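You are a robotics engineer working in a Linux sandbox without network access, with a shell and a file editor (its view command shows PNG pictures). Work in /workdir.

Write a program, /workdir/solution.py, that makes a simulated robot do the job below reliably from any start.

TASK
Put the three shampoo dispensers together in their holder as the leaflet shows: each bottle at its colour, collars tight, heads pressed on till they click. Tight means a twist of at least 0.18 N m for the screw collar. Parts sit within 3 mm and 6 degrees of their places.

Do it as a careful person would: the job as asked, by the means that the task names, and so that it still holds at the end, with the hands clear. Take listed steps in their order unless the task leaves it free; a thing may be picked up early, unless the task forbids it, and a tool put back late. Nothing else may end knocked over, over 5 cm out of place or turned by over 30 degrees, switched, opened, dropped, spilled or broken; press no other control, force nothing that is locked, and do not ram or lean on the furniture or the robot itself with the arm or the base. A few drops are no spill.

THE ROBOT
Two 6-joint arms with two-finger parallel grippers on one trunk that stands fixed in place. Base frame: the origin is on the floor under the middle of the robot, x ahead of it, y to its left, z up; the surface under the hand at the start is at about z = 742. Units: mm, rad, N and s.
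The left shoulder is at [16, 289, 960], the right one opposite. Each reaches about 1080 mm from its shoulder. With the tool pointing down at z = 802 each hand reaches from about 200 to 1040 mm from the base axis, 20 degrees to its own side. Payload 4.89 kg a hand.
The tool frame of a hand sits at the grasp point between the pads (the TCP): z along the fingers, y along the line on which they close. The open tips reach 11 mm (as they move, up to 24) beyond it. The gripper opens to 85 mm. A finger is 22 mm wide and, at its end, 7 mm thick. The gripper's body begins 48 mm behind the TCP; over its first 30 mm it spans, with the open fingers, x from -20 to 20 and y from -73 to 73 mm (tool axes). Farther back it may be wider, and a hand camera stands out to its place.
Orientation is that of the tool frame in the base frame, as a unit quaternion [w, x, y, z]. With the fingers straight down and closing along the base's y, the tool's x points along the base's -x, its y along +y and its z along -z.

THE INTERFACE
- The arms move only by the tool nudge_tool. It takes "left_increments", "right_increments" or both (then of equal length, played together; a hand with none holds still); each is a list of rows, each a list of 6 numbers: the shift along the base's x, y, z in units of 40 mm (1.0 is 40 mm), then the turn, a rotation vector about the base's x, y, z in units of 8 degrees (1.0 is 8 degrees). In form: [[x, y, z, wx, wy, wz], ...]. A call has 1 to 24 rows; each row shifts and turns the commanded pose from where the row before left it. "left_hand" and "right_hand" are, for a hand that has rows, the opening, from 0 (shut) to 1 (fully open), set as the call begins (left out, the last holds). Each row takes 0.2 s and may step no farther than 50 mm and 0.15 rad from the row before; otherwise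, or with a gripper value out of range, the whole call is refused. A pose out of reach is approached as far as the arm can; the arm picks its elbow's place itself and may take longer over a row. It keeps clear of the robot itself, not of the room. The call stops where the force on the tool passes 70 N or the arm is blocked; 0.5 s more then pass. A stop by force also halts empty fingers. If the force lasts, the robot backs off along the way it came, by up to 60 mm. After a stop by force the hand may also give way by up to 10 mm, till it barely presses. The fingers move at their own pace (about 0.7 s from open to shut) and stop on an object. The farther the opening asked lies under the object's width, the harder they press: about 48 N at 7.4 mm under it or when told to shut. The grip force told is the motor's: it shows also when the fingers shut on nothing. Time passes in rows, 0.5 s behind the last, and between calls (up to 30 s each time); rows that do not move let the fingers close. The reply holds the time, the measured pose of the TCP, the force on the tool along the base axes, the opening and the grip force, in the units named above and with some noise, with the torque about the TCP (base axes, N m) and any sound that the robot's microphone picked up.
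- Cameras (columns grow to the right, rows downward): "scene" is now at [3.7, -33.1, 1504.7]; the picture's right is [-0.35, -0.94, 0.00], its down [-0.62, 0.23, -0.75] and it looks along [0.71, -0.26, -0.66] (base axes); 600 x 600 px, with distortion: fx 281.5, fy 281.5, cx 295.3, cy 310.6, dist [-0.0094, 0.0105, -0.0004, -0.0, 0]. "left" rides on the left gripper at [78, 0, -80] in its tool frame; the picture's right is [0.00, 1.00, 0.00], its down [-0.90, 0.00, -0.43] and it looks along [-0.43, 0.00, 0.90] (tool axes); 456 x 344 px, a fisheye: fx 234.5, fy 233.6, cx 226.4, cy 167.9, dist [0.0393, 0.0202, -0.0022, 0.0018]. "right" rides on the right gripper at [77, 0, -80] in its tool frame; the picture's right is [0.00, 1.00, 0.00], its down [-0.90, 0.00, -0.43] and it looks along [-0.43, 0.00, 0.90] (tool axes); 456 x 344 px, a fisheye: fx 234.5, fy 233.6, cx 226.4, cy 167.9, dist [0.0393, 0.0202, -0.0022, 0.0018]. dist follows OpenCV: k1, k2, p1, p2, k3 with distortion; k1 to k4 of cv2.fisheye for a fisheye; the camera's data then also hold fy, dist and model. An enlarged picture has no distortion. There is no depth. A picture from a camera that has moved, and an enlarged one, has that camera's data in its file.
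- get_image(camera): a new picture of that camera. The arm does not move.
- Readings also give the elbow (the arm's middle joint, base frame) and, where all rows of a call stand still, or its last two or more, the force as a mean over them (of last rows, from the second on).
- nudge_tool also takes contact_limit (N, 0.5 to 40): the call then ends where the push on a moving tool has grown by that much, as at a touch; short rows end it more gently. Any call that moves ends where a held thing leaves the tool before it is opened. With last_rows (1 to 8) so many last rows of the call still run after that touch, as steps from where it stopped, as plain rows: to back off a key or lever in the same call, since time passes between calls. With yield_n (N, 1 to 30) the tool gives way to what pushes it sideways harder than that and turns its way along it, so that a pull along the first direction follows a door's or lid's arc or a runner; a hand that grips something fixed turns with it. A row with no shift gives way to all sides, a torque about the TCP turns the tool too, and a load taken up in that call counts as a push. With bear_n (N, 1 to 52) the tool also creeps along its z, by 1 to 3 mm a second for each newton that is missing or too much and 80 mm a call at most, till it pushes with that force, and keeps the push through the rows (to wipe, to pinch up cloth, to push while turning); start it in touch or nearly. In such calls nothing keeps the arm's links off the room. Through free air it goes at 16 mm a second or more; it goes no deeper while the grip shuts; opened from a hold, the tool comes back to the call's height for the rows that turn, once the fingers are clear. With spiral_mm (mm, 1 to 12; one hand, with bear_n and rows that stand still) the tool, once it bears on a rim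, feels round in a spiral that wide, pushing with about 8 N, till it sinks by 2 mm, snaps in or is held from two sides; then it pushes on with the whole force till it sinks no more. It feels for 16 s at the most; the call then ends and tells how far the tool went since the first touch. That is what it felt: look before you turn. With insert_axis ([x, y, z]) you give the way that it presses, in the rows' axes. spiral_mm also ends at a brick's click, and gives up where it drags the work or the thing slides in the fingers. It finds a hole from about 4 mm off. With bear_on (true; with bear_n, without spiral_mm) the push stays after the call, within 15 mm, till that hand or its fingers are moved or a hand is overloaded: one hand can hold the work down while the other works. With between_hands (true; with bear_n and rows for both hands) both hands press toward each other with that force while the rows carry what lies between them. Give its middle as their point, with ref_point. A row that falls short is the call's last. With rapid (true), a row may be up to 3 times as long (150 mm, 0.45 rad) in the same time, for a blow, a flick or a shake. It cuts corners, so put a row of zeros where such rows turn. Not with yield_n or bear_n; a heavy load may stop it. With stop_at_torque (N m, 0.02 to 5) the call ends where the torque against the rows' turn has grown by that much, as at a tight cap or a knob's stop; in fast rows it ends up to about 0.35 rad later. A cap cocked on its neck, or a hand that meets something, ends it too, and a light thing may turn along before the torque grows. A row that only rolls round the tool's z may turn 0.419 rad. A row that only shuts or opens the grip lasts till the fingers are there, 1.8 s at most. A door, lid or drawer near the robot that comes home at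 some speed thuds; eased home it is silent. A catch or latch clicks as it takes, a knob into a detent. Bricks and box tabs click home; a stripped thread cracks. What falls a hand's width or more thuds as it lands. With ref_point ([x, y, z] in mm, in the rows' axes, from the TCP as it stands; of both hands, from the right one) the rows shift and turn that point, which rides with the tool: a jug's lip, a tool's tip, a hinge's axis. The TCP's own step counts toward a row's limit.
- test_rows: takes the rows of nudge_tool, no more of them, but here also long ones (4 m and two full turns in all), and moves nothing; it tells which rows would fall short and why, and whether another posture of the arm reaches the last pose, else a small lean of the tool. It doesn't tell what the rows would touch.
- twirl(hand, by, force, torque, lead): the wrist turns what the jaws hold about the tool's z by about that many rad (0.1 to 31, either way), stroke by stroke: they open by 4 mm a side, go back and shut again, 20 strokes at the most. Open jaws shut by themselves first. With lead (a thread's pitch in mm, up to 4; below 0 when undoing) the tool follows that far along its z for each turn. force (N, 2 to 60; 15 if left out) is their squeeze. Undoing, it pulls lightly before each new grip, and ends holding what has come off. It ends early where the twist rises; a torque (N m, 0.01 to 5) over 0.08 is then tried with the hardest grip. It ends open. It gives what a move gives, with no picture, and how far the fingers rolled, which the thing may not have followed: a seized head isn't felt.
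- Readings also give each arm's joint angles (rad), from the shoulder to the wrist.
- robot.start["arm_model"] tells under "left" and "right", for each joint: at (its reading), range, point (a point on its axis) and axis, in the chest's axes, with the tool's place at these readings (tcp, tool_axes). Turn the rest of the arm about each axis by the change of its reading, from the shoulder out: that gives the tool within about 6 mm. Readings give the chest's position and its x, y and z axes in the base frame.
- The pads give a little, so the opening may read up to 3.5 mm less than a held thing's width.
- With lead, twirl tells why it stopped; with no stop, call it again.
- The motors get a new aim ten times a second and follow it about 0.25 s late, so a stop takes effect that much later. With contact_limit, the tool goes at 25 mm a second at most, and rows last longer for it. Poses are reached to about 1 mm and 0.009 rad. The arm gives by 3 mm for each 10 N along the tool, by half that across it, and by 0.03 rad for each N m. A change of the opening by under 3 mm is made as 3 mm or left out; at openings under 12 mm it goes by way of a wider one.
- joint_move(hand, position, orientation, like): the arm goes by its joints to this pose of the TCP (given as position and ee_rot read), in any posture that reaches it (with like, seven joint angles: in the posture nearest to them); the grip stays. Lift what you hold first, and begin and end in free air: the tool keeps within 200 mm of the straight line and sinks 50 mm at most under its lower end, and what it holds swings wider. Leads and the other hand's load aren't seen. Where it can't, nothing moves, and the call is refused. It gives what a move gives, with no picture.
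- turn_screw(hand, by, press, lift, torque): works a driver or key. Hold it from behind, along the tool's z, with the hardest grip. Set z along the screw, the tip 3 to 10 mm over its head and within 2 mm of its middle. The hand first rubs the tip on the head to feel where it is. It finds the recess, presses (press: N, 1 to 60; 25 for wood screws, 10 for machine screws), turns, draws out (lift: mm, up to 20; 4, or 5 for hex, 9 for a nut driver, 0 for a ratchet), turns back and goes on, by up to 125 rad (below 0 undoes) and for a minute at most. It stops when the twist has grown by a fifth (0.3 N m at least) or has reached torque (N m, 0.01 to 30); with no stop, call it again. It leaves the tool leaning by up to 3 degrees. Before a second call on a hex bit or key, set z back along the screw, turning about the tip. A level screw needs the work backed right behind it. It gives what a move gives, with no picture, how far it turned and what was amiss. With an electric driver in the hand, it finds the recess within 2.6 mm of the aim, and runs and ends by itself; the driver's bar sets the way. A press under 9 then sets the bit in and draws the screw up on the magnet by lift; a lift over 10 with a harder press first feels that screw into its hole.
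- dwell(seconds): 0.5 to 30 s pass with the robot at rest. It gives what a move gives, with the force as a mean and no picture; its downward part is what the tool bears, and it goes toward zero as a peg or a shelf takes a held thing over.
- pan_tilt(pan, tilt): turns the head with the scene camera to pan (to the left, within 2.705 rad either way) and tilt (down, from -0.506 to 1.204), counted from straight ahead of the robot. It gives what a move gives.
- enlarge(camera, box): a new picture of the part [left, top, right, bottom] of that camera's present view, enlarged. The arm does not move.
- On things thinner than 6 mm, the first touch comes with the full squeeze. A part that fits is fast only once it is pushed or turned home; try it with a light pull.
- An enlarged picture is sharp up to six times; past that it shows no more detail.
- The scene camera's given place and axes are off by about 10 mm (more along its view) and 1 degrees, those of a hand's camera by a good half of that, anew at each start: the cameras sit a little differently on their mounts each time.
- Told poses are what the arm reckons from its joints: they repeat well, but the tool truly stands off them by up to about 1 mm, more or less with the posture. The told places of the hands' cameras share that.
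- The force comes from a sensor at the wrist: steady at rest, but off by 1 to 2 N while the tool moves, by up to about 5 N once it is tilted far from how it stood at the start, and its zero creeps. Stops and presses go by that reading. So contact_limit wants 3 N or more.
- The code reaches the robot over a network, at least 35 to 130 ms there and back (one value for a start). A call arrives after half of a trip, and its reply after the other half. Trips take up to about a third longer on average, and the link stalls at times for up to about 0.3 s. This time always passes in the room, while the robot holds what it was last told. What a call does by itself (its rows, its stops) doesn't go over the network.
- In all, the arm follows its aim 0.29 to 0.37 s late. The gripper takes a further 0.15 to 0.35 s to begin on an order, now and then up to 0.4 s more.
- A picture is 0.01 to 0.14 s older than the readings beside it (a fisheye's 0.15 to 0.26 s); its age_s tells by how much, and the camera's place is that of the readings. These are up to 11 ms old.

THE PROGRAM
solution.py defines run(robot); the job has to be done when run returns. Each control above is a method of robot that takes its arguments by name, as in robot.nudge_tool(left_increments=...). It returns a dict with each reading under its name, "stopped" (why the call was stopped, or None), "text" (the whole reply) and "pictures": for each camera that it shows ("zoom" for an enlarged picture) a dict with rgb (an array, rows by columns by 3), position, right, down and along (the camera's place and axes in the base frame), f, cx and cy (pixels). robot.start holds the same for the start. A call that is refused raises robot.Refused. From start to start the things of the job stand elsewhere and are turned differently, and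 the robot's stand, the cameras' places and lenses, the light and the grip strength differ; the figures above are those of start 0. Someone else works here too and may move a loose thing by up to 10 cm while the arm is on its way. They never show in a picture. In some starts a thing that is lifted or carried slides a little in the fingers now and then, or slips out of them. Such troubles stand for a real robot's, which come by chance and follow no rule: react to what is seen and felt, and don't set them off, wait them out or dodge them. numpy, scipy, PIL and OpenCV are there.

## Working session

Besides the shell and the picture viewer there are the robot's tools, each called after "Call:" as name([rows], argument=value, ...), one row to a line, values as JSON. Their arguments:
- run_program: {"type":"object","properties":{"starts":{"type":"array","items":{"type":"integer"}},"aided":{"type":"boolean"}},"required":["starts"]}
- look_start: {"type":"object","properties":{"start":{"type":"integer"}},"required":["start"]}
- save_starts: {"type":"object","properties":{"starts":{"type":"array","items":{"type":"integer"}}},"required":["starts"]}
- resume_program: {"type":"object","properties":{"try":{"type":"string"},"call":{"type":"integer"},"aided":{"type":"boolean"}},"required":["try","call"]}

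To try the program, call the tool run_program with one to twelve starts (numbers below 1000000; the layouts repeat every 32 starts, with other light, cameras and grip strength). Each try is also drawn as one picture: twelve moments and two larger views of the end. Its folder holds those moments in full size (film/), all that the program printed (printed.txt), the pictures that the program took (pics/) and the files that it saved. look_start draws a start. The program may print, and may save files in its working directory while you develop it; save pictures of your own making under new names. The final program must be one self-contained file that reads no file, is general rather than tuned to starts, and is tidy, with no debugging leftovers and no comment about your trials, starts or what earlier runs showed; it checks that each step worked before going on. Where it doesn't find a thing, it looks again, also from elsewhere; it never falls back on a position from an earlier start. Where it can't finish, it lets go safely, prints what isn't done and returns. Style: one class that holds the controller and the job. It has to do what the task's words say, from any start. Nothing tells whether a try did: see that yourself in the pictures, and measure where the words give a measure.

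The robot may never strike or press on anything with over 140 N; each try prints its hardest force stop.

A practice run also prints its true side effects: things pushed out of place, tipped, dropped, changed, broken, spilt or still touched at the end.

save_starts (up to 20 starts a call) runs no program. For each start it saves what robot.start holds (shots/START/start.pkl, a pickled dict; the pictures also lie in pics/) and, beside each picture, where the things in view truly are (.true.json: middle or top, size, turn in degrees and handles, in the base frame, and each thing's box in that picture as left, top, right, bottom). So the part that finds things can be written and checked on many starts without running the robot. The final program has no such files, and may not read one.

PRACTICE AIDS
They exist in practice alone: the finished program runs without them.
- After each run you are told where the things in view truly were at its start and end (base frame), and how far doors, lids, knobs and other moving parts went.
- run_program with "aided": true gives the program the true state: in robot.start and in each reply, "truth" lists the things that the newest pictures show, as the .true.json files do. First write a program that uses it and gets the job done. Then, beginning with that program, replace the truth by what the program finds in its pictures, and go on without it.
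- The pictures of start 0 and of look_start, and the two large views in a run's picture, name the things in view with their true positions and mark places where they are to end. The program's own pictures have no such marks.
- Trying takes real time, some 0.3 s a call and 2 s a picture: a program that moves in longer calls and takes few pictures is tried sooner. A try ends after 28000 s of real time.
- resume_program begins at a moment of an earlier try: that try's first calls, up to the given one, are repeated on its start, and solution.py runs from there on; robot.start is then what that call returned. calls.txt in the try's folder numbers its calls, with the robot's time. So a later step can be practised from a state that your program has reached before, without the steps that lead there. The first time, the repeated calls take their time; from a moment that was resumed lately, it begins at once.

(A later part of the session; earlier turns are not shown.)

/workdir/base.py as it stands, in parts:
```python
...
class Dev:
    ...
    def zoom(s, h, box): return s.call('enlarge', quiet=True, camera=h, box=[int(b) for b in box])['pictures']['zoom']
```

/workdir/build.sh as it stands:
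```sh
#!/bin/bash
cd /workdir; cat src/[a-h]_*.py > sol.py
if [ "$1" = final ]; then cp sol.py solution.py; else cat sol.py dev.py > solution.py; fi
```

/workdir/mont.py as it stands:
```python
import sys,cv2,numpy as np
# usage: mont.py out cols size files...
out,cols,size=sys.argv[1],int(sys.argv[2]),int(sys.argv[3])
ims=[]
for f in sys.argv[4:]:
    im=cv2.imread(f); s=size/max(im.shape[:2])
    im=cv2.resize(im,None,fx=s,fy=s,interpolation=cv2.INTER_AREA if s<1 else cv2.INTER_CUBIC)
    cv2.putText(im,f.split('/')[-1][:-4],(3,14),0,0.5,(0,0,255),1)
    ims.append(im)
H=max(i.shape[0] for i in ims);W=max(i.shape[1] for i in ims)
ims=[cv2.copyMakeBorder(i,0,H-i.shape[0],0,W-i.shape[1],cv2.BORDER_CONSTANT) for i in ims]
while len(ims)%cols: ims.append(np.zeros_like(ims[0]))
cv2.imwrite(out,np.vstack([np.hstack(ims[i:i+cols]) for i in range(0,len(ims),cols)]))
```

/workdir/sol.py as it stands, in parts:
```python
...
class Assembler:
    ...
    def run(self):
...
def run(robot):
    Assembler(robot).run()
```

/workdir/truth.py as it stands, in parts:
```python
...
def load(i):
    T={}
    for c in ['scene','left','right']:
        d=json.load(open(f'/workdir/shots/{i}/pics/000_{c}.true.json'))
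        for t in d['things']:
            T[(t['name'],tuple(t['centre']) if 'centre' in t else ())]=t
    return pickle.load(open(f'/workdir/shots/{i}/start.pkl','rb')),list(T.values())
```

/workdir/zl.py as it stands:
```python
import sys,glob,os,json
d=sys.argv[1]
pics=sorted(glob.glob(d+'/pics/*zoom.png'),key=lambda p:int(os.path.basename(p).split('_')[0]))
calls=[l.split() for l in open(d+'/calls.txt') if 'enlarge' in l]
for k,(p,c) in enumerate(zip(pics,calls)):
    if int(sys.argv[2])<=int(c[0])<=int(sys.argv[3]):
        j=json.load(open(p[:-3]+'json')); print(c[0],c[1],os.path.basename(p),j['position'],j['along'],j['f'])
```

```bash
cd /workdir; ./build.sh final; cp solution.py final_v2.py; python -m pyflakes solution.py 2>&1 | head; python -c "import ast;ast.parse(open('solution.py').read())"; awk 'length>120' solution.py; wc -l solution.py; grep -n "open(\|pickle\|truth\|print(" solution.py; tail -5 solution.py; python - <<'E'
import re
s=open('/workdir/solution.py').read()
for n in re.findall(r'def (\w+)\(',s):
    if len(re.findall(r'\b'+n+r'\b',s))<2: print('unused',n)
E
```

```text
python3.13: No module named pyflakes
1335 solution.py
1293:                print(f"Trying again: {trouble}.")
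1310:                print(f"Not done on the {colour} dispenser: {', '.join(shape.name for shape in missing)}.")
1312:                print(f"The {colour} dispenser is complete; its collar bore {self.twists[colour]:.2f} N m.")
1313:        print(f"Heads heard to click: {self.clicks}.")
1326:            print(f"Giving up: {trouble}.")
1330:            print(f"The hands stay where they are: {trouble}.")
        self.report()


def run(robot):
    Assembler(robot).run()
unused __init__
```

Call:
run_program(starts=[1074,1075,1076,1077,1079,1080,1081,1083,1084,1086])

```text
start 1074: the program ran to its end; ended at 1039 s after 479 calls; force stops 0; side effects: none; picture: runs/037_start1074/film.png
truly, at the start (base frame, mm): bottle holder middle [811.0, -91.0, 767.0], turned 86.0 degrees; pink pump bottle middle [726.0, -338.0, 813.0], turned 96.0 degrees; dip pump middle [715.0, 112.0, 823.0], turned 92.0 degrees; blue pump bottle middle [774.0, -446.0, 813.0], turned 85.0 degrees; dip pump middle [713.0, 187.0, 823.0], turned 92.0 degrees; yellow pump bottle middle [881.0, -337.0, 813.0], turned 101.0 degrees; dip pump middle [710.0, 262.0, 823.0], turned 92.0 degrees; screw collar middle [800.0, 115.0, 760.0], turned -88.0 degrees; pump head middle [886.0, 118.0, 762.0], turned 92.0 degrees; screw collar middle [798.0, 190.0, 760.0], turned -88.0 degrees; pump head middle [883.0, 193.0, 762.0], turned 92.0 degrees; screw collar middle [795.0, 265.0, 760.0], turned -88.0 degrees; pump head middle [881.0, 268.0, 762.0], turned 92.0 degrees; dispenser leaflet middle [541.0, -109.0, 879.0], turned 92.0 degrees; bottle tray middle [812.0, -390.0, 754.0], turned 92.0 degrees; pump tray middle [793.0, 190.0, 776.0], turned 92.0 degrees
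truly, at the end (base frame, mm): bottle holder middle [811.0, -91.0, 767.0], turned 86.0 degrees; pink pump bottle middle [805.0, -173.0, 819.0], turned 85.0 degrees; dip pump middle [811.0, -91.0, 841.0], turned 85.0 degrees; blue pump bottle middle [811.0, -91.0, 819.0], turned 86.0 degrees; dip pump middle [805.0, -173.0, 841.0], turned 83.0 degrees; yellow pump bottle middle [816.0, -9.0, 819.0], turned 84.0 degrees; dip pump middle [816.0, -9.0, 841.0], turned 76.0 degrees; screw collar middle [805.0, -173.0, 877.0], turned -102.0 degrees; pump head middle [822.0, -92.0, 910.0], turned 83.0 degrees; screw collar middle [816.0, -9.0, 877.0], turned -101.0 degrees; pump head middle [816.0, -174.0, 910.0], turned 85.0 degrees; screw collar middle [811.0, -91.0, 877.0], turned -99.0 degrees; pump head middle [827.0, -10.0, 910.0], turned 84.0 degrees
The pink dispenser is complete; its collar bore 0.41 N m.
The blue dispenser is complete; its collar bore 0.35 N m.
The yellow dispenser is complete; its collar bore 0.36 N m.
Heads heard to click: 3.

start 1075: the program ran to its end; ended at 964 s after 470 calls; force stops 0; side effects: none; picture: runs/037_start1075/film.png
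truly, at the start (base frame, mm): bottle holder middle [831.0, -14.0, 768.0], turned -101.0 degrees; pink pump bottle middle [910.0, 250.0, 814.0], turned -83.0 degrees; dip pump middle [890.0, -232.0, 824.0], turned -93.0 degrees; blue pump bottle middle [861.0, 358.0, 814.0], turned -94.0 degrees; dip pump middle [886.0, -307.0, 824.0], turned -93.0 degrees; yellow pump bottle middle [755.0, 249.0, 814.0], turned -78.0 degrees; dip pump middle [882.0, -382.0, 824.0], turned -93.0 degrees; screw collar middle [805.0, -228.0, 761.0], turned 87.0 degrees; pump head middle [720.0, -223.0, 763.0], turned -93.0 degrees; screw collar middle [801.0, -303.0, 761.0], turned 87.0 degrees; pump head middle [716.0, -298.0, 763.0], turned -93.0 degrees; screw collar middle [797.0, -378.0, 761.0], turned 87.0 degrees; pump head middle [712.0, -373.0, 763.0], turned -93.0 degrees; pump tray middle [806.0, -303.0, 777.0], turned -93.0 degrees
truly, at the end (base frame, mm): bottle holder middle [831.0, -14.0, 768.0], turned -101.0 degrees; pink pump bottle middle [847.0, 67.0, 820.0], turned -103.0 degrees; dip pump middle [816.0, -94.0, 842.0], turned -93.0 degrees; blue pump bottle middle [831.0, -14.0, 820.0], turned -102.0 degrees; dip pump middle [831.0, -14.0, 842.0], turned -90.0 degrees; yellow pump bottle middle [816.0, -94.0, 820.0], turned -101.0 degrees; dip pump middle [847.0, 67.0, 842.0], turned -92.0 degrees; screw collar middle [847.0, 67.0, 878.0], turned 111.0 degrees; pump head middle [836.0, 69.0, 911.0], turned -101.0 degrees; screw collar middle [831.0, -14.0, 878.0], turned 84.0 degrees; pump head middle [821.0, -12.0, 911.0], turned -101.0 degrees; screw collar middle [816.0, -94.0, 878.0], turned 81.0 degrees; pump head middle [805.0, -92.0, 911.0], turned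 -100.0 degrees
Trying again: a collar is not where it was.
The pink dispenser is complete; its collar bore 0.38 N m.
The blue dispenser is complete; its collar bore 0.36 N m.
The yellow dispenser is complete; its collar bore 0.43 N m.
Heads heard to click: 3.

start 1076: the program ran to its end; ended at 955 s after 465 calls; force stops 0; side effects: none; picture: runs/037_start1076/film.png
truly, at the start (base frame, mm): bottle holder middle [812.0, 4.0, 769.0], turned -73.0 degrees; pink pump bottle middle [875.0, 251.0, 815.0], turned -86.0 degrees; dip pump middle [918.0, -207.0, 825.0], turned -89.0 degrees; blue pump bottle middle [829.0, 361.0, 815.0], turned -97.0 degrees; dip pump middle [920.0, -282.0, 825.0], turned -89.0 degrees; yellow pump bottle middle [720.0, 255.0, 815.0], turned -81.0 degrees; dip pump middle [922.0, -357.0, 825.0], turned -89.0 degrees; screw collar middle [833.0, -209.0, 762.0], turned 91.0 degrees; pump head middle [747.0, -211.0, 764.0], turned -89.0 degrees; screw collar middle [835.0, -284.0, 762.0], turned 91.0 degrees; pump head middle [749.0, -286.0, 764.0], turned -89.0 degrees; screw collar middle [837.0, -359.0, 762.0], turned 91.0 degrees; pump head middle [751.0, -361.0, 764.0], turned -89.0 degrees; pump tray middle [840.0, -284.0, 779.0], turned -89.0 degrees; bottle tray middle [789.0, 306.0, 756.0], turned -90.0 degrees
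truly, at the end (base frame, mm): bottle holder middle [812.0, 4.0, 769.0], turned -73.0 degrees; pink pump bottle middle [788.0, 82.0, 821.0], turned -74.0 degrees; dip pump middle [837.0, -75.0, 843.0], turned -89.0 degrees; blue pump bottle middle [812.0, 4.0, 821.0], turned -75.0 degrees; dip pump middle [812.0, 4.0, 843.0], turned -87.0 degrees; yellow pump bottle middle [836.0, -74.0, 821.0], turned -75.0 degrees; dip pump middle [788.0, 83.0, 843.0], turned -88.0 degrees; screw collar middle [812.0, 4.0, 879.0], turned 84.0 degrees; pump head middle [826.0, -78.0, 913.0], turned -72.0 degrees; screw collar middle [836.0, -74.0, 879.0], turned 86.0 degrees; pump head middle [778.0, 79.0, 913.0], turned -72.0 degrees; screw collar middle [788.0, 82.0, 879.0], turned 85.0 degrees; pump head middle [801.0, 1.0, 913.0], turned -72.0 degrees
The pink dispenser is complete; its collar bore 0.37 N m.
The blue dispenser is complete; its collar bore 0.40 N m.
The yellow dispenser is complete; its collar bore 0.41 N m.
Heads heard to click: 3.

start 1077: the program ran to its end; ended at 967 s after 475 calls; force stops 0; side effects: none; picture: runs/037_start1077/film.png
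truly, at the start (base frame, mm): bottle holder middle [800.0, -116.0, 753.0], turned 103.0 degrees; pink pump bottle middle [722.0, -382.0, 799.0], turned 91.0 degrees; dip pump middle [751.0, 95.0, 809.0], turned 87.0 degrees; blue pump bottle middle [762.0, -494.0, 799.0], turned 80.0 degrees; dip pump middle [755.0, 170.0, 809.0], turned 87.0 degrees; yellow pump bottle middle [877.0, -394.0, 799.0], turned 96.0 degrees; dip pump middle [760.0, 245.0, 809.0], turned 87.0 degrees; screw collar middle [836.0, 90.0, 746.0], turned -93.0 degrees; pump head middle [921.0, 85.0, 748.0], turned 87.0 degrees; screw collar middle [840.0, 165.0, 746.0], turned -93.0 degrees; pump head middle [926.0, 160.0, 748.0], turned 87.0 degrees; screw collar middle [845.0, 240.0, 746.0], turned -93.0 degrees; pump head middle [930.0, 235.0, 748.0], turned 87.0 degrees; bottle tray middle [805.0, -441.0, 740.0], turned 87.0 degrees; dispenser leaflet middle [557.0, -109.0, 866.0], turned 87.0 degrees; pump tray middle [835.0, 165.0, 763.0], turned 87.0 degrees
truly, at the end (base frame, mm): bottle holder middle [800.0, -116.0, 753.0], turned 103.0 degrees; pink pump bottle middle [818.0, -196.0, 805.0], turned 101.0 degrees; dip pump middle [819.0, -196.0, 827.0], turned 83.0 degrees; blue pump bottle middle [801.0, -116.0, 805.0], turned 103.0 degrees; dip pump middle [801.0, -116.0, 827.0], turned 83.0 degrees; yellow pump bottle middle [783.0, -36.0, 805.0], turned 101.0 degrees; dip pump middle [783.0, -36.0, 827.0], turned 80.0 degrees; screw collar middle [818.0, -196.0, 863.0], turned -107.0 degrees; pump head middle [811.0, -114.0, 897.0], turned 102.0 degrees; screw collar middle [783.0, -36.0, 863.0], turned -106.0 degrees; pump head middle [829.0, -193.0, 897.0], turned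 103.0 degrees; screw collar middle [801.0, -116.0, 863.0], turned -105.0 degrees; pump head middle [793.0, -34.0, 897.0], turned 103.0 degrees
Trying again: a pump is not where it was.
Trying again: a head is not where it was.
Trying again: a head is not where it was.
The pink dispenser is complete; its collar bore 0.44 N m.
The blue dispenser is complete; its collar bore 0.39 N m.
The yellow dispenser is complete; its collar bore 0.43 N m.
Heads heard to click: 3.

start 1079: the program ran to its end; ended at 993 s after 483 calls; force stops 0; side effects: none; picture: runs/037_start1079/film.png
truly, at the start (base frame, mm): bottle holder middle [821.0, -11.0, 752.0], turned 81.0 degrees; pink pump bottle middle [787.0, -259.0, 798.0], turned 96.0 degrees; dip pump middle [741.0, 195.0, 808.0], turned 95.0 degrees; blue pump bottle middle [836.0, -367.0, 798.0], turned 85.0 degrees; dip pump middle [735.0, 270.0, 808.0], turned 95.0 degrees; yellow pump bottle middle [942.0, -258.0, 798.0], turned 101.0 degrees; dip pump middle [729.0, 344.0, 808.0], turned 95.0 degrees; screw collar middle [825.0, 202.0, 745.0], turned -85.0 degrees; pump head middle [911.0, 209.0, 747.0], turned 95.0 degrees; screw collar middle [819.0, 276.0, 745.0], turned -85.0 degrees; pump head middle [905.0, 283.0, 747.0], turned 95.0 degrees; screw collar middle [813.0, 351.0, 745.0], turned -85.0 degrees; pump head middle [899.0, 358.0, 747.0], turned 95.0 degrees; dispenser leaflet middle [577.0, -34.0, 865.0], turned 95.0 degrees; pump tray middle [814.0, 276.0, 762.0], turned 95.0 degrees
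truly, at the end (base frame, mm): bottle holder middle [821.0, -11.0, 752.0], turned 81.0 degrees; pink pump bottle middle [809.0, -91.0, 804.0], turned 80.0 degrees; dip pump middle [809.0, -92.0, 826.0], turned 93.0 degrees; blue pump bottle middle [821.0, -11.0, 804.0], turned 80.0 degrees; dip pump middle [833.0, 71.0, 826.0], turned 99.0 degrees; yellow pump bottle middle [833.0, 71.0, 804.0], turned 80.0 degrees; dip pump middle [822.0, -11.0, 826.0], turned 99.0 degrees; screw collar middle [821.0, -11.0, 862.0], turned -91.0 degrees; pump head middle [833.0, -12.0, 896.0], turned 81.0 degrees; screw collar middle [833.0, 71.0, 862.0], turned -88.0 degrees; pump head middle [844.0, 69.0, 896.0], turned 81.0 degrees; screw collar middle [809.0, -91.0, 862.0], turned -89.0 degrees; pump head middle [820.0, -93.0, 896.0], turned 81.0 degrees
Trying again: a bottle slipped out of the fingers.
The pink dispenser is complete; its collar bore 0.36 N m.
The blue dispenser is complete; its collar bore 0.43 N m.
The yellow dispenser is complete; its collar bore 0.35 N m.
Heads heard to click: 3.

start 1080: the program ran to its end; ended at 969 s after 500 calls; force stops 0; side effects: none; picture: runs/037_start1080/film.png
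truly, at the start (base frame, mm): bottle holder middle [839.0, -79.0, 766.0], turned 89.0 degrees; pink pump bottle middle [801.0, -340.0, 812.0], turned 97.0 degrees; dip pump middle [767.0, 129.0, 822.0], turned 92.0 degrees; blue pump bottle middle [851.0, -448.0, 812.0], turned 86.0 degrees; dip pump middle [764.0, 204.0, 822.0], turned 92.0 degrees; yellow pump bottle middle [956.0, -338.0, 812.0], turned 102.0 degrees; dip pump middle [761.0, 279.0, 822.0], turned 92.0 degrees; screw collar middle [852.0, 132.0, 759.0], turned -88.0 degrees; pump head middle [938.0, 136.0, 761.0], turned 92.0 degrees; screw collar middle [849.0, 207.0, 759.0], turned -88.0 degrees; pump head middle [935.0, 211.0, 761.0], turned 92.0 degrees; screw collar middle [846.0, 282.0, 759.0], turned -88.0 degrees; pump head middle [931.0, 286.0, 761.0], turned 92.0 degrees; dispenser leaflet middle [581.0, -73.0, 879.0], turned 91.0 degrees; pump tray middle [844.0, 207.0, 775.0], turned 92.0 degrees
truly, at the end (base frame, mm): bottle holder middle [839.0, -79.0, 766.0], turned 89.0 degrees; pink pump bottle middle [837.0, -161.0, 818.0], turned 87.0 degrees; dip pump middle [837.0, -160.0, 840.0], turned 86.0 degrees; blue pump bottle middle [839.0, -79.0, 818.0], turned 87.0 degrees; dip pump middle [842.0, 3.0, 840.0], turned 90.0 degrees; yellow pump bottle middle [842.0, 3.0, 818.0], turned 87.0 degrees; dip pump middle [839.0, -79.0, 840.0], turned 89.0 degrees; screw collar middle [839.0, -79.0, 876.0], turned -99.0 degrees; pump head middle [853.0, 3.0, 910.0], turned 89.0 degrees; screw collar middle [842.0, 3.0, 876.0], turned -98.0 degrees; pump head middle [850.0, -79.0, 909.0], turned 88.0 degrees; screw collar middle [837.0, -161.0, 876.0], turned -101.0 degrees; pump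 head middle [848.0, -161.0, 910.0], turned 90.0 degrees
The pink dispenser is complete; its collar bore 0.39 N m.
The blue dispenser is complete; its collar bore 0.36 N m.
The yellow dispenser is complete; its collar bore 0.40 N m.
Heads heard to click: 3.

start 1081: the program ran to its end; ended at 1086 s after 505 calls; force stops 0; side effects: none; picture: runs/037_start1081/film.png
truly, at the start (base frame, mm): bottle holder middle [850.0, -34.0, 765.0], turned 109.0 degrees; pink pump bottle middle [857.0, -321.0, 811.0], turned 110.0 degrees; dip pump middle [783.0, 171.0, 821.0], turned 96.0 degrees; blue pump bottle middle [931.0, -414.0, 811.0], turned 99.0 degrees; dip pump middle [776.0, 246.0, 821.0], turned 96.0 degrees; yellow pump bottle middle [1007.0, -282.0, 811.0], turned 115.0 degrees; dip pump middle [768.0, 320.0, 821.0], turned 96.0 degrees; screw collar middle [868.0, 179.0, 758.0], turned -84.0 degrees; pump head middle [953.0, 188.0, 760.0], turned 96.0 degrees; screw collar middle [860.0, 254.0, 758.0], turned -84.0 degrees; pump head middle [946.0, 263.0, 760.0], turned 96.0 degrees; screw collar middle [853.0, 329.0, 758.0], turned -84.0 degrees; pump head middle [938.0, 337.0, 760.0], turned 96.0 degrees; dispenser leaflet middle [624.0, -61.0, 878.0], turned 96.0 degrees; pump tray middle [855.0, 254.0, 775.0], turned 96.0 degrees
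truly, at the end (base frame, mm): bottle holder middle [850.0, -34.0, 765.0], turned 109.0 degrees; pink pump bottle middle [878.0, -112.0, 817.0], turned 108.0 degrees; dip pump middle [877.0, -112.0, 839.0], turned 94.0 degrees; blue pump bottle middle [850.0, -34.0, 817.0], turned 109.0 degrees; dip pump middle [850.0, -35.0, 839.0], turned 99.0 degrees; yellow pump bottle middle [823.0, 43.0, 817.0], turned 108.0 degrees; dip pump middle [822.0, 43.0, 839.0], turned 99.0 degrees; screw collar middle [850.0, -34.0, 875.0], turned -119.0 degrees; pump head middle [887.0, -108.0, 909.0], turned 110.0 degrees; screw collar middle [823.0, 43.0, 875.0], turned -90.0 degrees; pump head middle [860.0, -31.0, 909.0], turned 111.0 degrees; screw collar middle [878.0, -112.0, 875.0], turned -89.0 degrees; pump head middle [832.0, 47.0, 909.0], turned 110.0 degrees
Trying again: a collar is not where it was.
Trying again: a head is not where it was.
Trying again: a head is not where it was.
The pink dispenser is complete; its collar bore 0.35 N m.
The blue dispenser is complete; its collar bore 0.36 N m.
The yellow dispenser is complete; its collar bore 0.41 N m.
Heads heard to click: 3.

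start 1083: the program ran to its end; ended at 886 s after 451 calls; force stops 0; side effects: none; picture: runs/037_start1083/film.png
truly, at the start (base frame, mm): bottle holder middle [737.0, -273.0, 756.0], turned 65.0 degrees; pink pump bottle middle [643.0, -551.0, 802.0], turned 93.0 degrees; dip pump middle [721.0, -60.0, 812.0], turned 80.0 degrees; blue pump bottle middle [686.0, -662.0, 802.0], turned 82.0 degrees; dip pump middle [735.0, 14.0, 812.0], turned 80.0 degrees; yellow pump bottle middle [798.0, -558.0, 802.0], turned 98.0 degrees; dip pump middle [748.0, 88.0, 812.0], turned 80.0 degrees; screw collar middle [805.0, -75.0, 749.0], turned -100.0 degrees; pump head middle [889.0, -90.0, 751.0], turned 80.0 degrees; screw collar middle [818.0, -1.0, 749.0], turned -100.0 degrees; pump head middle [903.0, -16.0, 751.0], turned 80.0 degrees; screw collar middle [832.0, 73.0, 749.0], turned -100.0 degrees; pump head middle [916.0, 57.0, 751.0], turned 80.0 degrees; dispenser leaflet middle [504.0, -239.0, 869.0], turned 80.0 degrees; bottle tray middle [727.0, -607.0, 743.0], turned 89.0 degrees; pump tray middle [813.0, 0.0, 766.0], turned 80.0 degrees
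truly, at the end (base frame, mm): bottle holder middle [737.0, -273.0, 756.0], turned 65.0 degrees; pink pump bottle middle [702.0, -347.0, 808.0], turned 63.0 degrees; dip pump middle [772.0, -199.0, 830.0], turned 75.0 degrees; blue pump bottle middle [737.0, -273.0, 808.0], turned 63.0 degrees; dip pump middle [702.0, -347.0, 830.0], turned 83.0 degrees; yellow pump bottle middle [772.0, -199.0, 808.0], turned 65.0 degrees; dip pump middle [737.0, -273.0, 830.0], turned 83.0 degrees; screw collar middle [772.0, -199.0, 866.0], turned -107.0 degrees; pump head middle [711.0, -351.0, 900.0], turned 66.0 degrees; screw collar middle [702.0, -347.0, 866.0], turned -107.0 degrees; pump head middle [747.0, -278.0, 900.0], turned 65.0 degrees; screw collar middle [737.0, -273.0, 866.0], turned -105.0 degrees; pump head middle [782.0, -204.0, 900.0], turned 64.0 degrees
The pink dispenser is complete; its collar bore 0.40 N m.
The blue dispenser is complete; its collar bore 0.35 N m.
The yellow dispenser is complete; its collar bore 0.43 N m.
Heads heard to click: 3.

start 1084: the program ran to its end; ended at 893 s after 461 calls; force stops 0; side effects: none; picture: runs/037_start1084/film.png
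truly, at the start (base frame, mm): bottle holder middle [831.0, -179.0, 767.0], turned 79.0 degrees; pink pump bottle middle [698.0, -426.0, 813.0], turned 89.0 degrees; dip pump middle [744.0, 47.0, 823.0], turned 82.0 degrees; blue pump bottle middle [733.0, -539.0, 813.0], turned 78.0 degrees; dip pump middle [754.0, 121.0, 823.0], turned 82.0 degrees; yellow pump bottle middle [852.0, -445.0, 813.0], turned 94.0 degrees; dip pump middle [764.0, 196.0, 823.0], turned 82.0 degrees; screw collar middle [829.0, 36.0, 760.0], turned -98.0 degrees; pump head middle [914.0, 24.0, 762.0], turned 82.0 degrees; screw collar middle [839.0, 110.0, 760.0], turned -98.0 degrees; pump head middle [924.0, 99.0, 762.0], turned 82.0 degrees; screw collar middle [849.0, 184.0, 760.0], turned -98.0 degrees; pump head middle [934.0, 173.0, 762.0], turned 82.0 degrees; pump tray middle [834.0, 111.0, 776.0], turned 82.0 degrees; dispenser leaflet middle [536.0, -142.0, 880.0], turned 82.0 degrees; bottle tray middle [778.0, -488.0, 754.0], turned 85.0 degrees
truly, at the end (base frame, mm): bottle holder middle [831.0, -179.0, 767.0], turned 79.0 degrees; pink pump bottle middle [815.0, -259.0, 819.0], turned 77.0 degrees; dip pump middle [831.0, -179.0, 841.0], turned 83.0 degrees; blue pump bottle middle [831.0, -179.0, 819.0], turned 76.0 degrees; dip pump middle [848.0, -99.0, 841.0], turned 86.0 degrees; yellow pump bottle middle [848.0, -98.0, 819.0], turned 77.0 degrees; dip pump middle [815.0, -259.0, 841.0], turned 83.0 degrees; screw collar middle [831.0, -179.0, 877.0], turned -104.0 degrees; pump head middle [825.0, -261.0, 910.0], turned 78.0 degrees; screw collar middle [815.0, -259.0, 877.0], turned -106.0 degrees; pump head middle [842.0, -181.0, 910.0], turned 79.0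 degrees; screw collar middle [848.0, -98.0, 877.0], turned -104.0 degrees; pump head middle [858.0, -101.0, 911.0], turned 78.0 degrees
The pink dispenser is complete; its collar bore 0.45 N m.
The blue dispenser is complete; its collar bore 0.35 N m.
The yellow dispenser is complete; its collar bore 0.44 N m.
Heads heard to click: 3.

start 1086: the program ran to its end; ended at 942 s after 473 calls; force stops 0; side effects: none; picture: runs/037_start1086/film.png
truly, at the start (base frame, mm): bottle holder middle [842.0, -9.0, 761.0], turned -92.0 degrees; pink pump bottle middle [933.0, 238.0, 807.0], turned -90.0 degrees; dip pump middle [905.0, -228.0, 817.0], turned -93.0 degrees; blue pump bottle middle [896.0, 351.0, 807.0], turned -101.0 degrees; dip pump middle [901.0, -303.0, 817.0], turned -93.0 degrees; yellow pump bottle middle [779.0, 255.0, 807.0], turned -85.0 degrees; dip pump middle [897.0, -378.0, 817.0], turned -93.0 degrees; screw collar middle [820.0, -223.0, 754.0], turned 87.0 degrees; pump head middle [735.0, -218.0, 756.0], turned -93.0 degrees; screw collar middle [816.0, -298.0, 754.0], turned 87.0 degrees; pump head middle [730.0, -293.0, 756.0], turned -93.0 degrees; screw collar middle [812.0, -373.0, 754.0], turned 87.0 degrees; pump head middle [726.0, -368.0, 756.0], turned -93.0 degrees; bottle tray middle [852.0, 299.0, 748.0], turned -94.0 degrees; pump tray middle [821.0, -298.0, 771.0], turned -93.0 degrees
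truly, at the end (base frame, mm): bottle holder middle [842.0, -9.0, 761.0], turned -92.0 degrees; pink pump bottle middle [845.0, 73.0, 813.0], turned -94.0 degrees; dip pump middle [843.0, -9.0, 835.0], turned -100.0 degrees; blue pump bottle middle [842.0, -9.0, 813.0], turned -94.0 degrees; dip pump middle [839.0, -91.0, 835.0], turned -98.0 degrees; yellow pump bottle middle [839.0, -91.0, 813.0], turned -94.0 degrees; dip pump middle [845.0, 73.0, 835.0], turned -98.0 degrees; screw collar middle [845.0, 73.0, 871.0], turned 75.0 degrees; pump head middle [834.0, 73.0, 905.0], turned -92.0 degrees; screw collar middle [842.0, -9.0, 871.0], turned 72.0 degrees; pump head middle [832.0, -9.0, 905.0], turned -92.0 degrees; screw collar middle [839.0, -91.0, 871.0], turned 74.0 degrees; pump head middle [828.0, -90.0, 905.0], turned -92.0 degrees
The pink dispenser is complete; its collar bore 0.41 N m.
The blue dispenser is complete; its collar bore 0.35 N m.
The yellow dispenser is complete; its collar bore 0.37 N m.
Heads heard to click: 3.
```

```bash
cd /workdir; for s in 1075 1077 1081; do echo $s; python zl.py runs/037_start$s 55 600 | tr -d '[],' | awk '{ if ($6>1080 && pz<1000 && $10<700) print "   ", prev, "->", $0; prev=$1" "$3" "$4" "$5" "$6; pz=$6 }'; done
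```

```text
1075
    55 070_zoom.png 867.6 434.6 931.8 -> 59 145.1 076_zoom.png 777.8 75.0 1082.5 -0.0853 -0.418 -0.9045 355.7
    87 108_zoom.png 903.0 326.3 931.7 -> 91 203.2 113_zoom.png 778.7 83.2 1081.3 -0.0817 -0.4234 -0.9022 355.7
    122 149_zoom.png 913.2 -256.8 990.8 -> 126 272.7 153_zoom.png 845.5 16.0 1134.9 -0.1038 -0.2055 -0.9731 444.9
    141 170_zoom.png 946.0 -287.1 974.3 -> 145 310.8 175_zoom.png 855.3 -128.1 1118.1 -0.3267 0.2835 -0.9016 434.1
    213 250_zoom.png 712.4 -279.8 898.9 -> 215 465.2 252_zoom.png 804.8 -196.7 1131.5 0.0031 0.0089 -1.0 479.4
1077
    106 131_zoom.png 784.1 218.8 976.4 -> 110 220.5 136_zoom.png 816.5 -89.3 1144.6 -0.127 -0.1957 -0.9724 450.5
    125 153_zoom.png 683.0 245.9 961.2 -> 129 257.4 157_zoom.png 708.4 37.3 1103.7 0.4292 -0.0201 -0.903 407.4
    145 176_zoom.png 696.9 38.7 960.3 -> 149 299.1 180_zoom.png 780.1 -231.9 1103.2 0.3178 0.2952 -0.901 434.1
1081
    109 135_zoom.png 695.9 293.0 958.0 -> 113 258.1 140_zoom.png 691.4 -35.4 1101.0 0.5487 -0.2624 -0.7938 408.9
    128 157_zoom.png 715.8 101.4 956.7 -> 132 298.5 161_zoom.png 815.0 -183.8 1126.8 0.3992 0.4563 -0.7953 393.4
    146 177_zoom.png 694.1 340.4 973.6 -> 150 334.8 181_zoom.png 760.4 126.8 1115.7 0.4242 -0.0773 -0.9023 432.7
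    225 264_zoom.png 899.1 213.5 870.3 -> 229 511.6 268_zoom.png 839.2 274.2 1129.5 -0.0092 0.0113 -0.9999 475.6
```

View /workdir/runs/037_start1079/film.png

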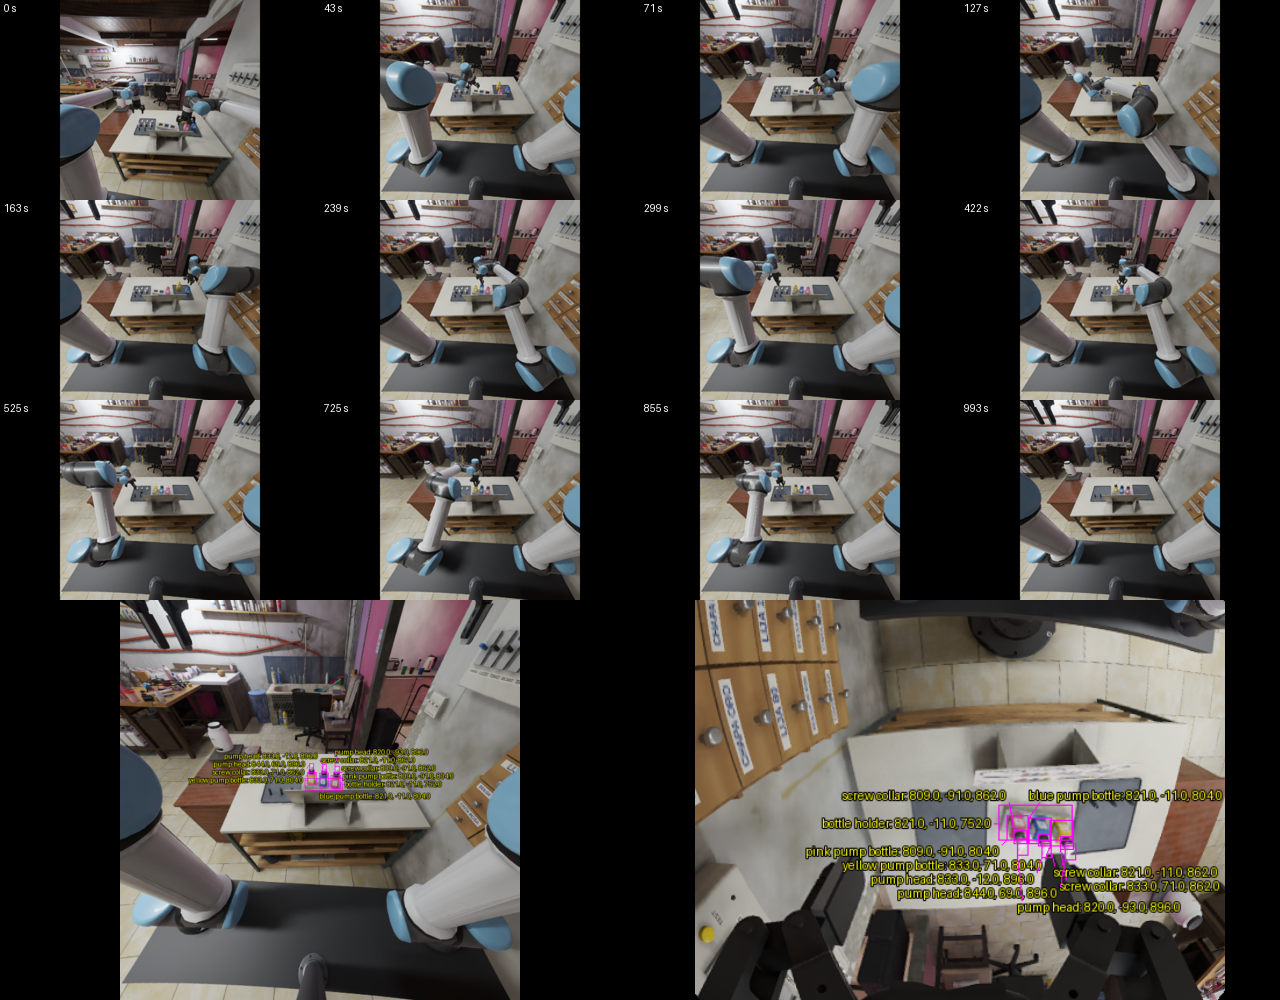

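```bash
cd /workdir; python - <<'E'
import glob,os,json,subprocess
fs=[]
for s in (1075,1077,1081):
    d=f'runs/037_start{s}'
    pics=sorted(glob.glob(d+'/pics/*zoom.png'),key=lambda p:int(os.path.basename(p).split('_')[0]))
    J=[json.load(open(p[:-3]+'json')) for p in pics]
    for k in range(20,len(pics)-3):
        j=J[k]
        if j['position'][2]>1080 and (460<j['f']<485 or 340<j['f']<356 and 0 or 410<j['f']<432 or 356<j['f']<380): print(s,pics[k][-12:],j['position'],j['f'],'prev',J[k-1]['position'],J[k-1]['f'],'next',J[k+1]['f'])
E
```

```text
1075 114_zoom.png [778.6, 83.1, 1081.3] 431.2 prev [778.7, 83.2, 1081.3] 355.7 next 536.9
1075 252_zoom.png [804.8, -196.7, 1131.5] 479.4 prev [712.4, -279.8, 898.9] 1270.8 next 1441.4
1077 406_zoom.png [823.4, -29.8, 1103.1] 417.2 prev [692.4, -114.2, 1037.7] 819.7 next 571.2
1077 497_zoom.png [782.5, 53.0, 1103.3] 422.1 prev [705.2, -32.1, 1051.4] 777.4 next 564.1
1081 268_zoom.png [839.2, 274.2, 1129.5] 475.6 prev [899.1, 213.5, 870.3] 874.8 next 1436.5
1081 462_zoom.png [850.4, -4.6, 1125.6] 425.5 prev [743.9, -43.6, 1046.5] 832.4 next 424.8
1081 506_zoom.png [844.4, 126.3, 1115.5] 424.8 prev [748.3, 15.9, 1064.7] 833.2 next 424.0
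1081 512_zoom.png [892.6, -288.9, 1119.2] 414.4 prev [687.2, 177.0, 1066.0] 424.0 next 414.4
1081 514_zoom.png [993.4, -373.1, 1128.0] 414.4 prev [892.6, -288.9, 1119.2] 414.4 next 425.5
1081 517_zoom.png [748.3, 224.3, 1110.8] 425.5 prev [993.4, -373.1, 1128.0] 414.4 next 424.6
1081 519_zoom.png [857.6, 339.8, 1119.5] 424.6 prev [748.3, 224.3, 1110.8] 425.5 next 1394.6
1081 526_zoom.png [802.0, 22.1, 1124.7] 424.8 prev [695.6, 197.0, 1062.7] 1394.6 next 557.8
```

```bash
cd /workdir; python - <<'E'
import glob,os,json,subprocess
fs=[]
for s,n in ((1077,406),(1077,497),(1081,462),(1081,506)):
    d=f'runs/037_start{s}'
    pics=sorted(glob.glob(d+'/pics/*zoom.png'),key=lambda p:int(os.path.basename(p).split('_')[0]))
    k=pics.index(f'{d}/pics/{n}_zoom.png'); fs+=pics[k-2:k+2]
subprocess.run(['python','mont.py','v/m.png','4','360']+fs)
E
```

```text
(no output)
```

View /workdir/v/m.png

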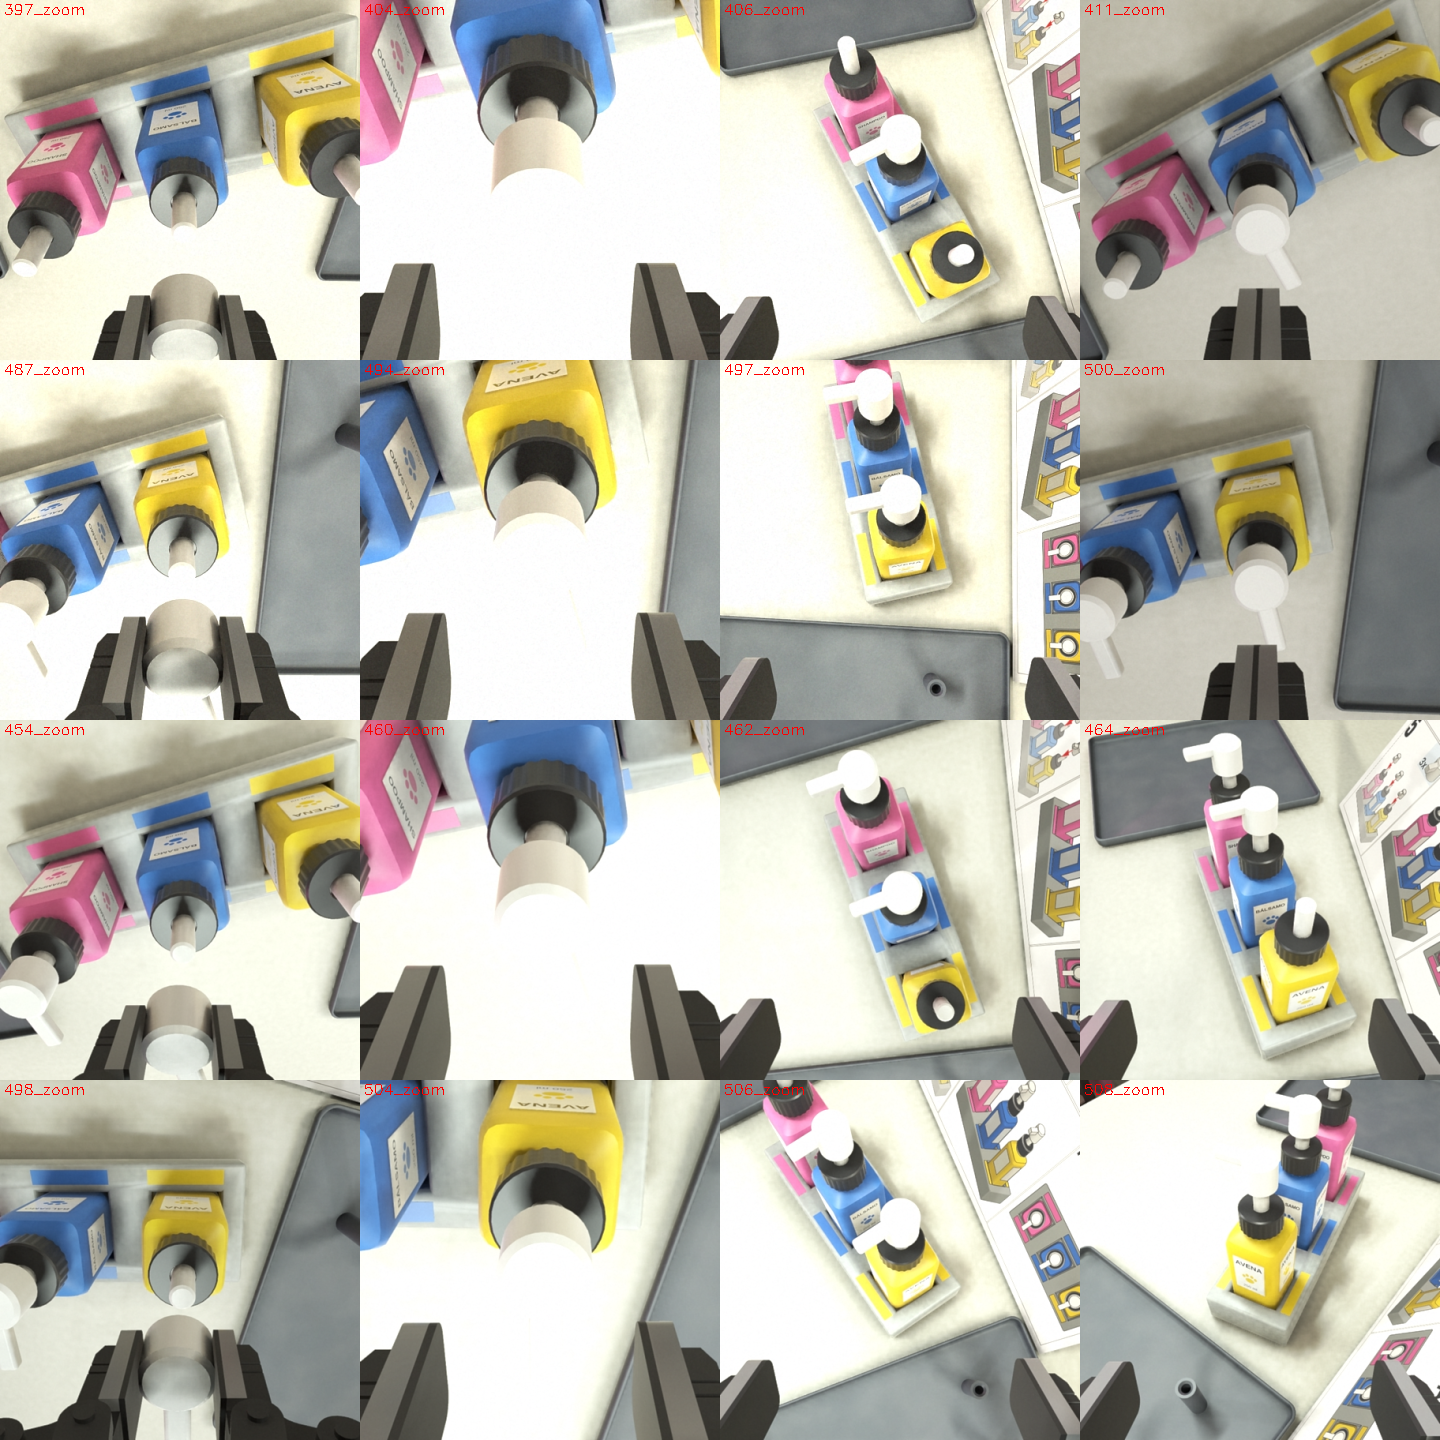

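```bash
cd /workdir; cmp solution.py runs/037_start1086/solution.py && echo "solution.py is the file that was tried"
```

```text
solution.py is the file that was tried
```

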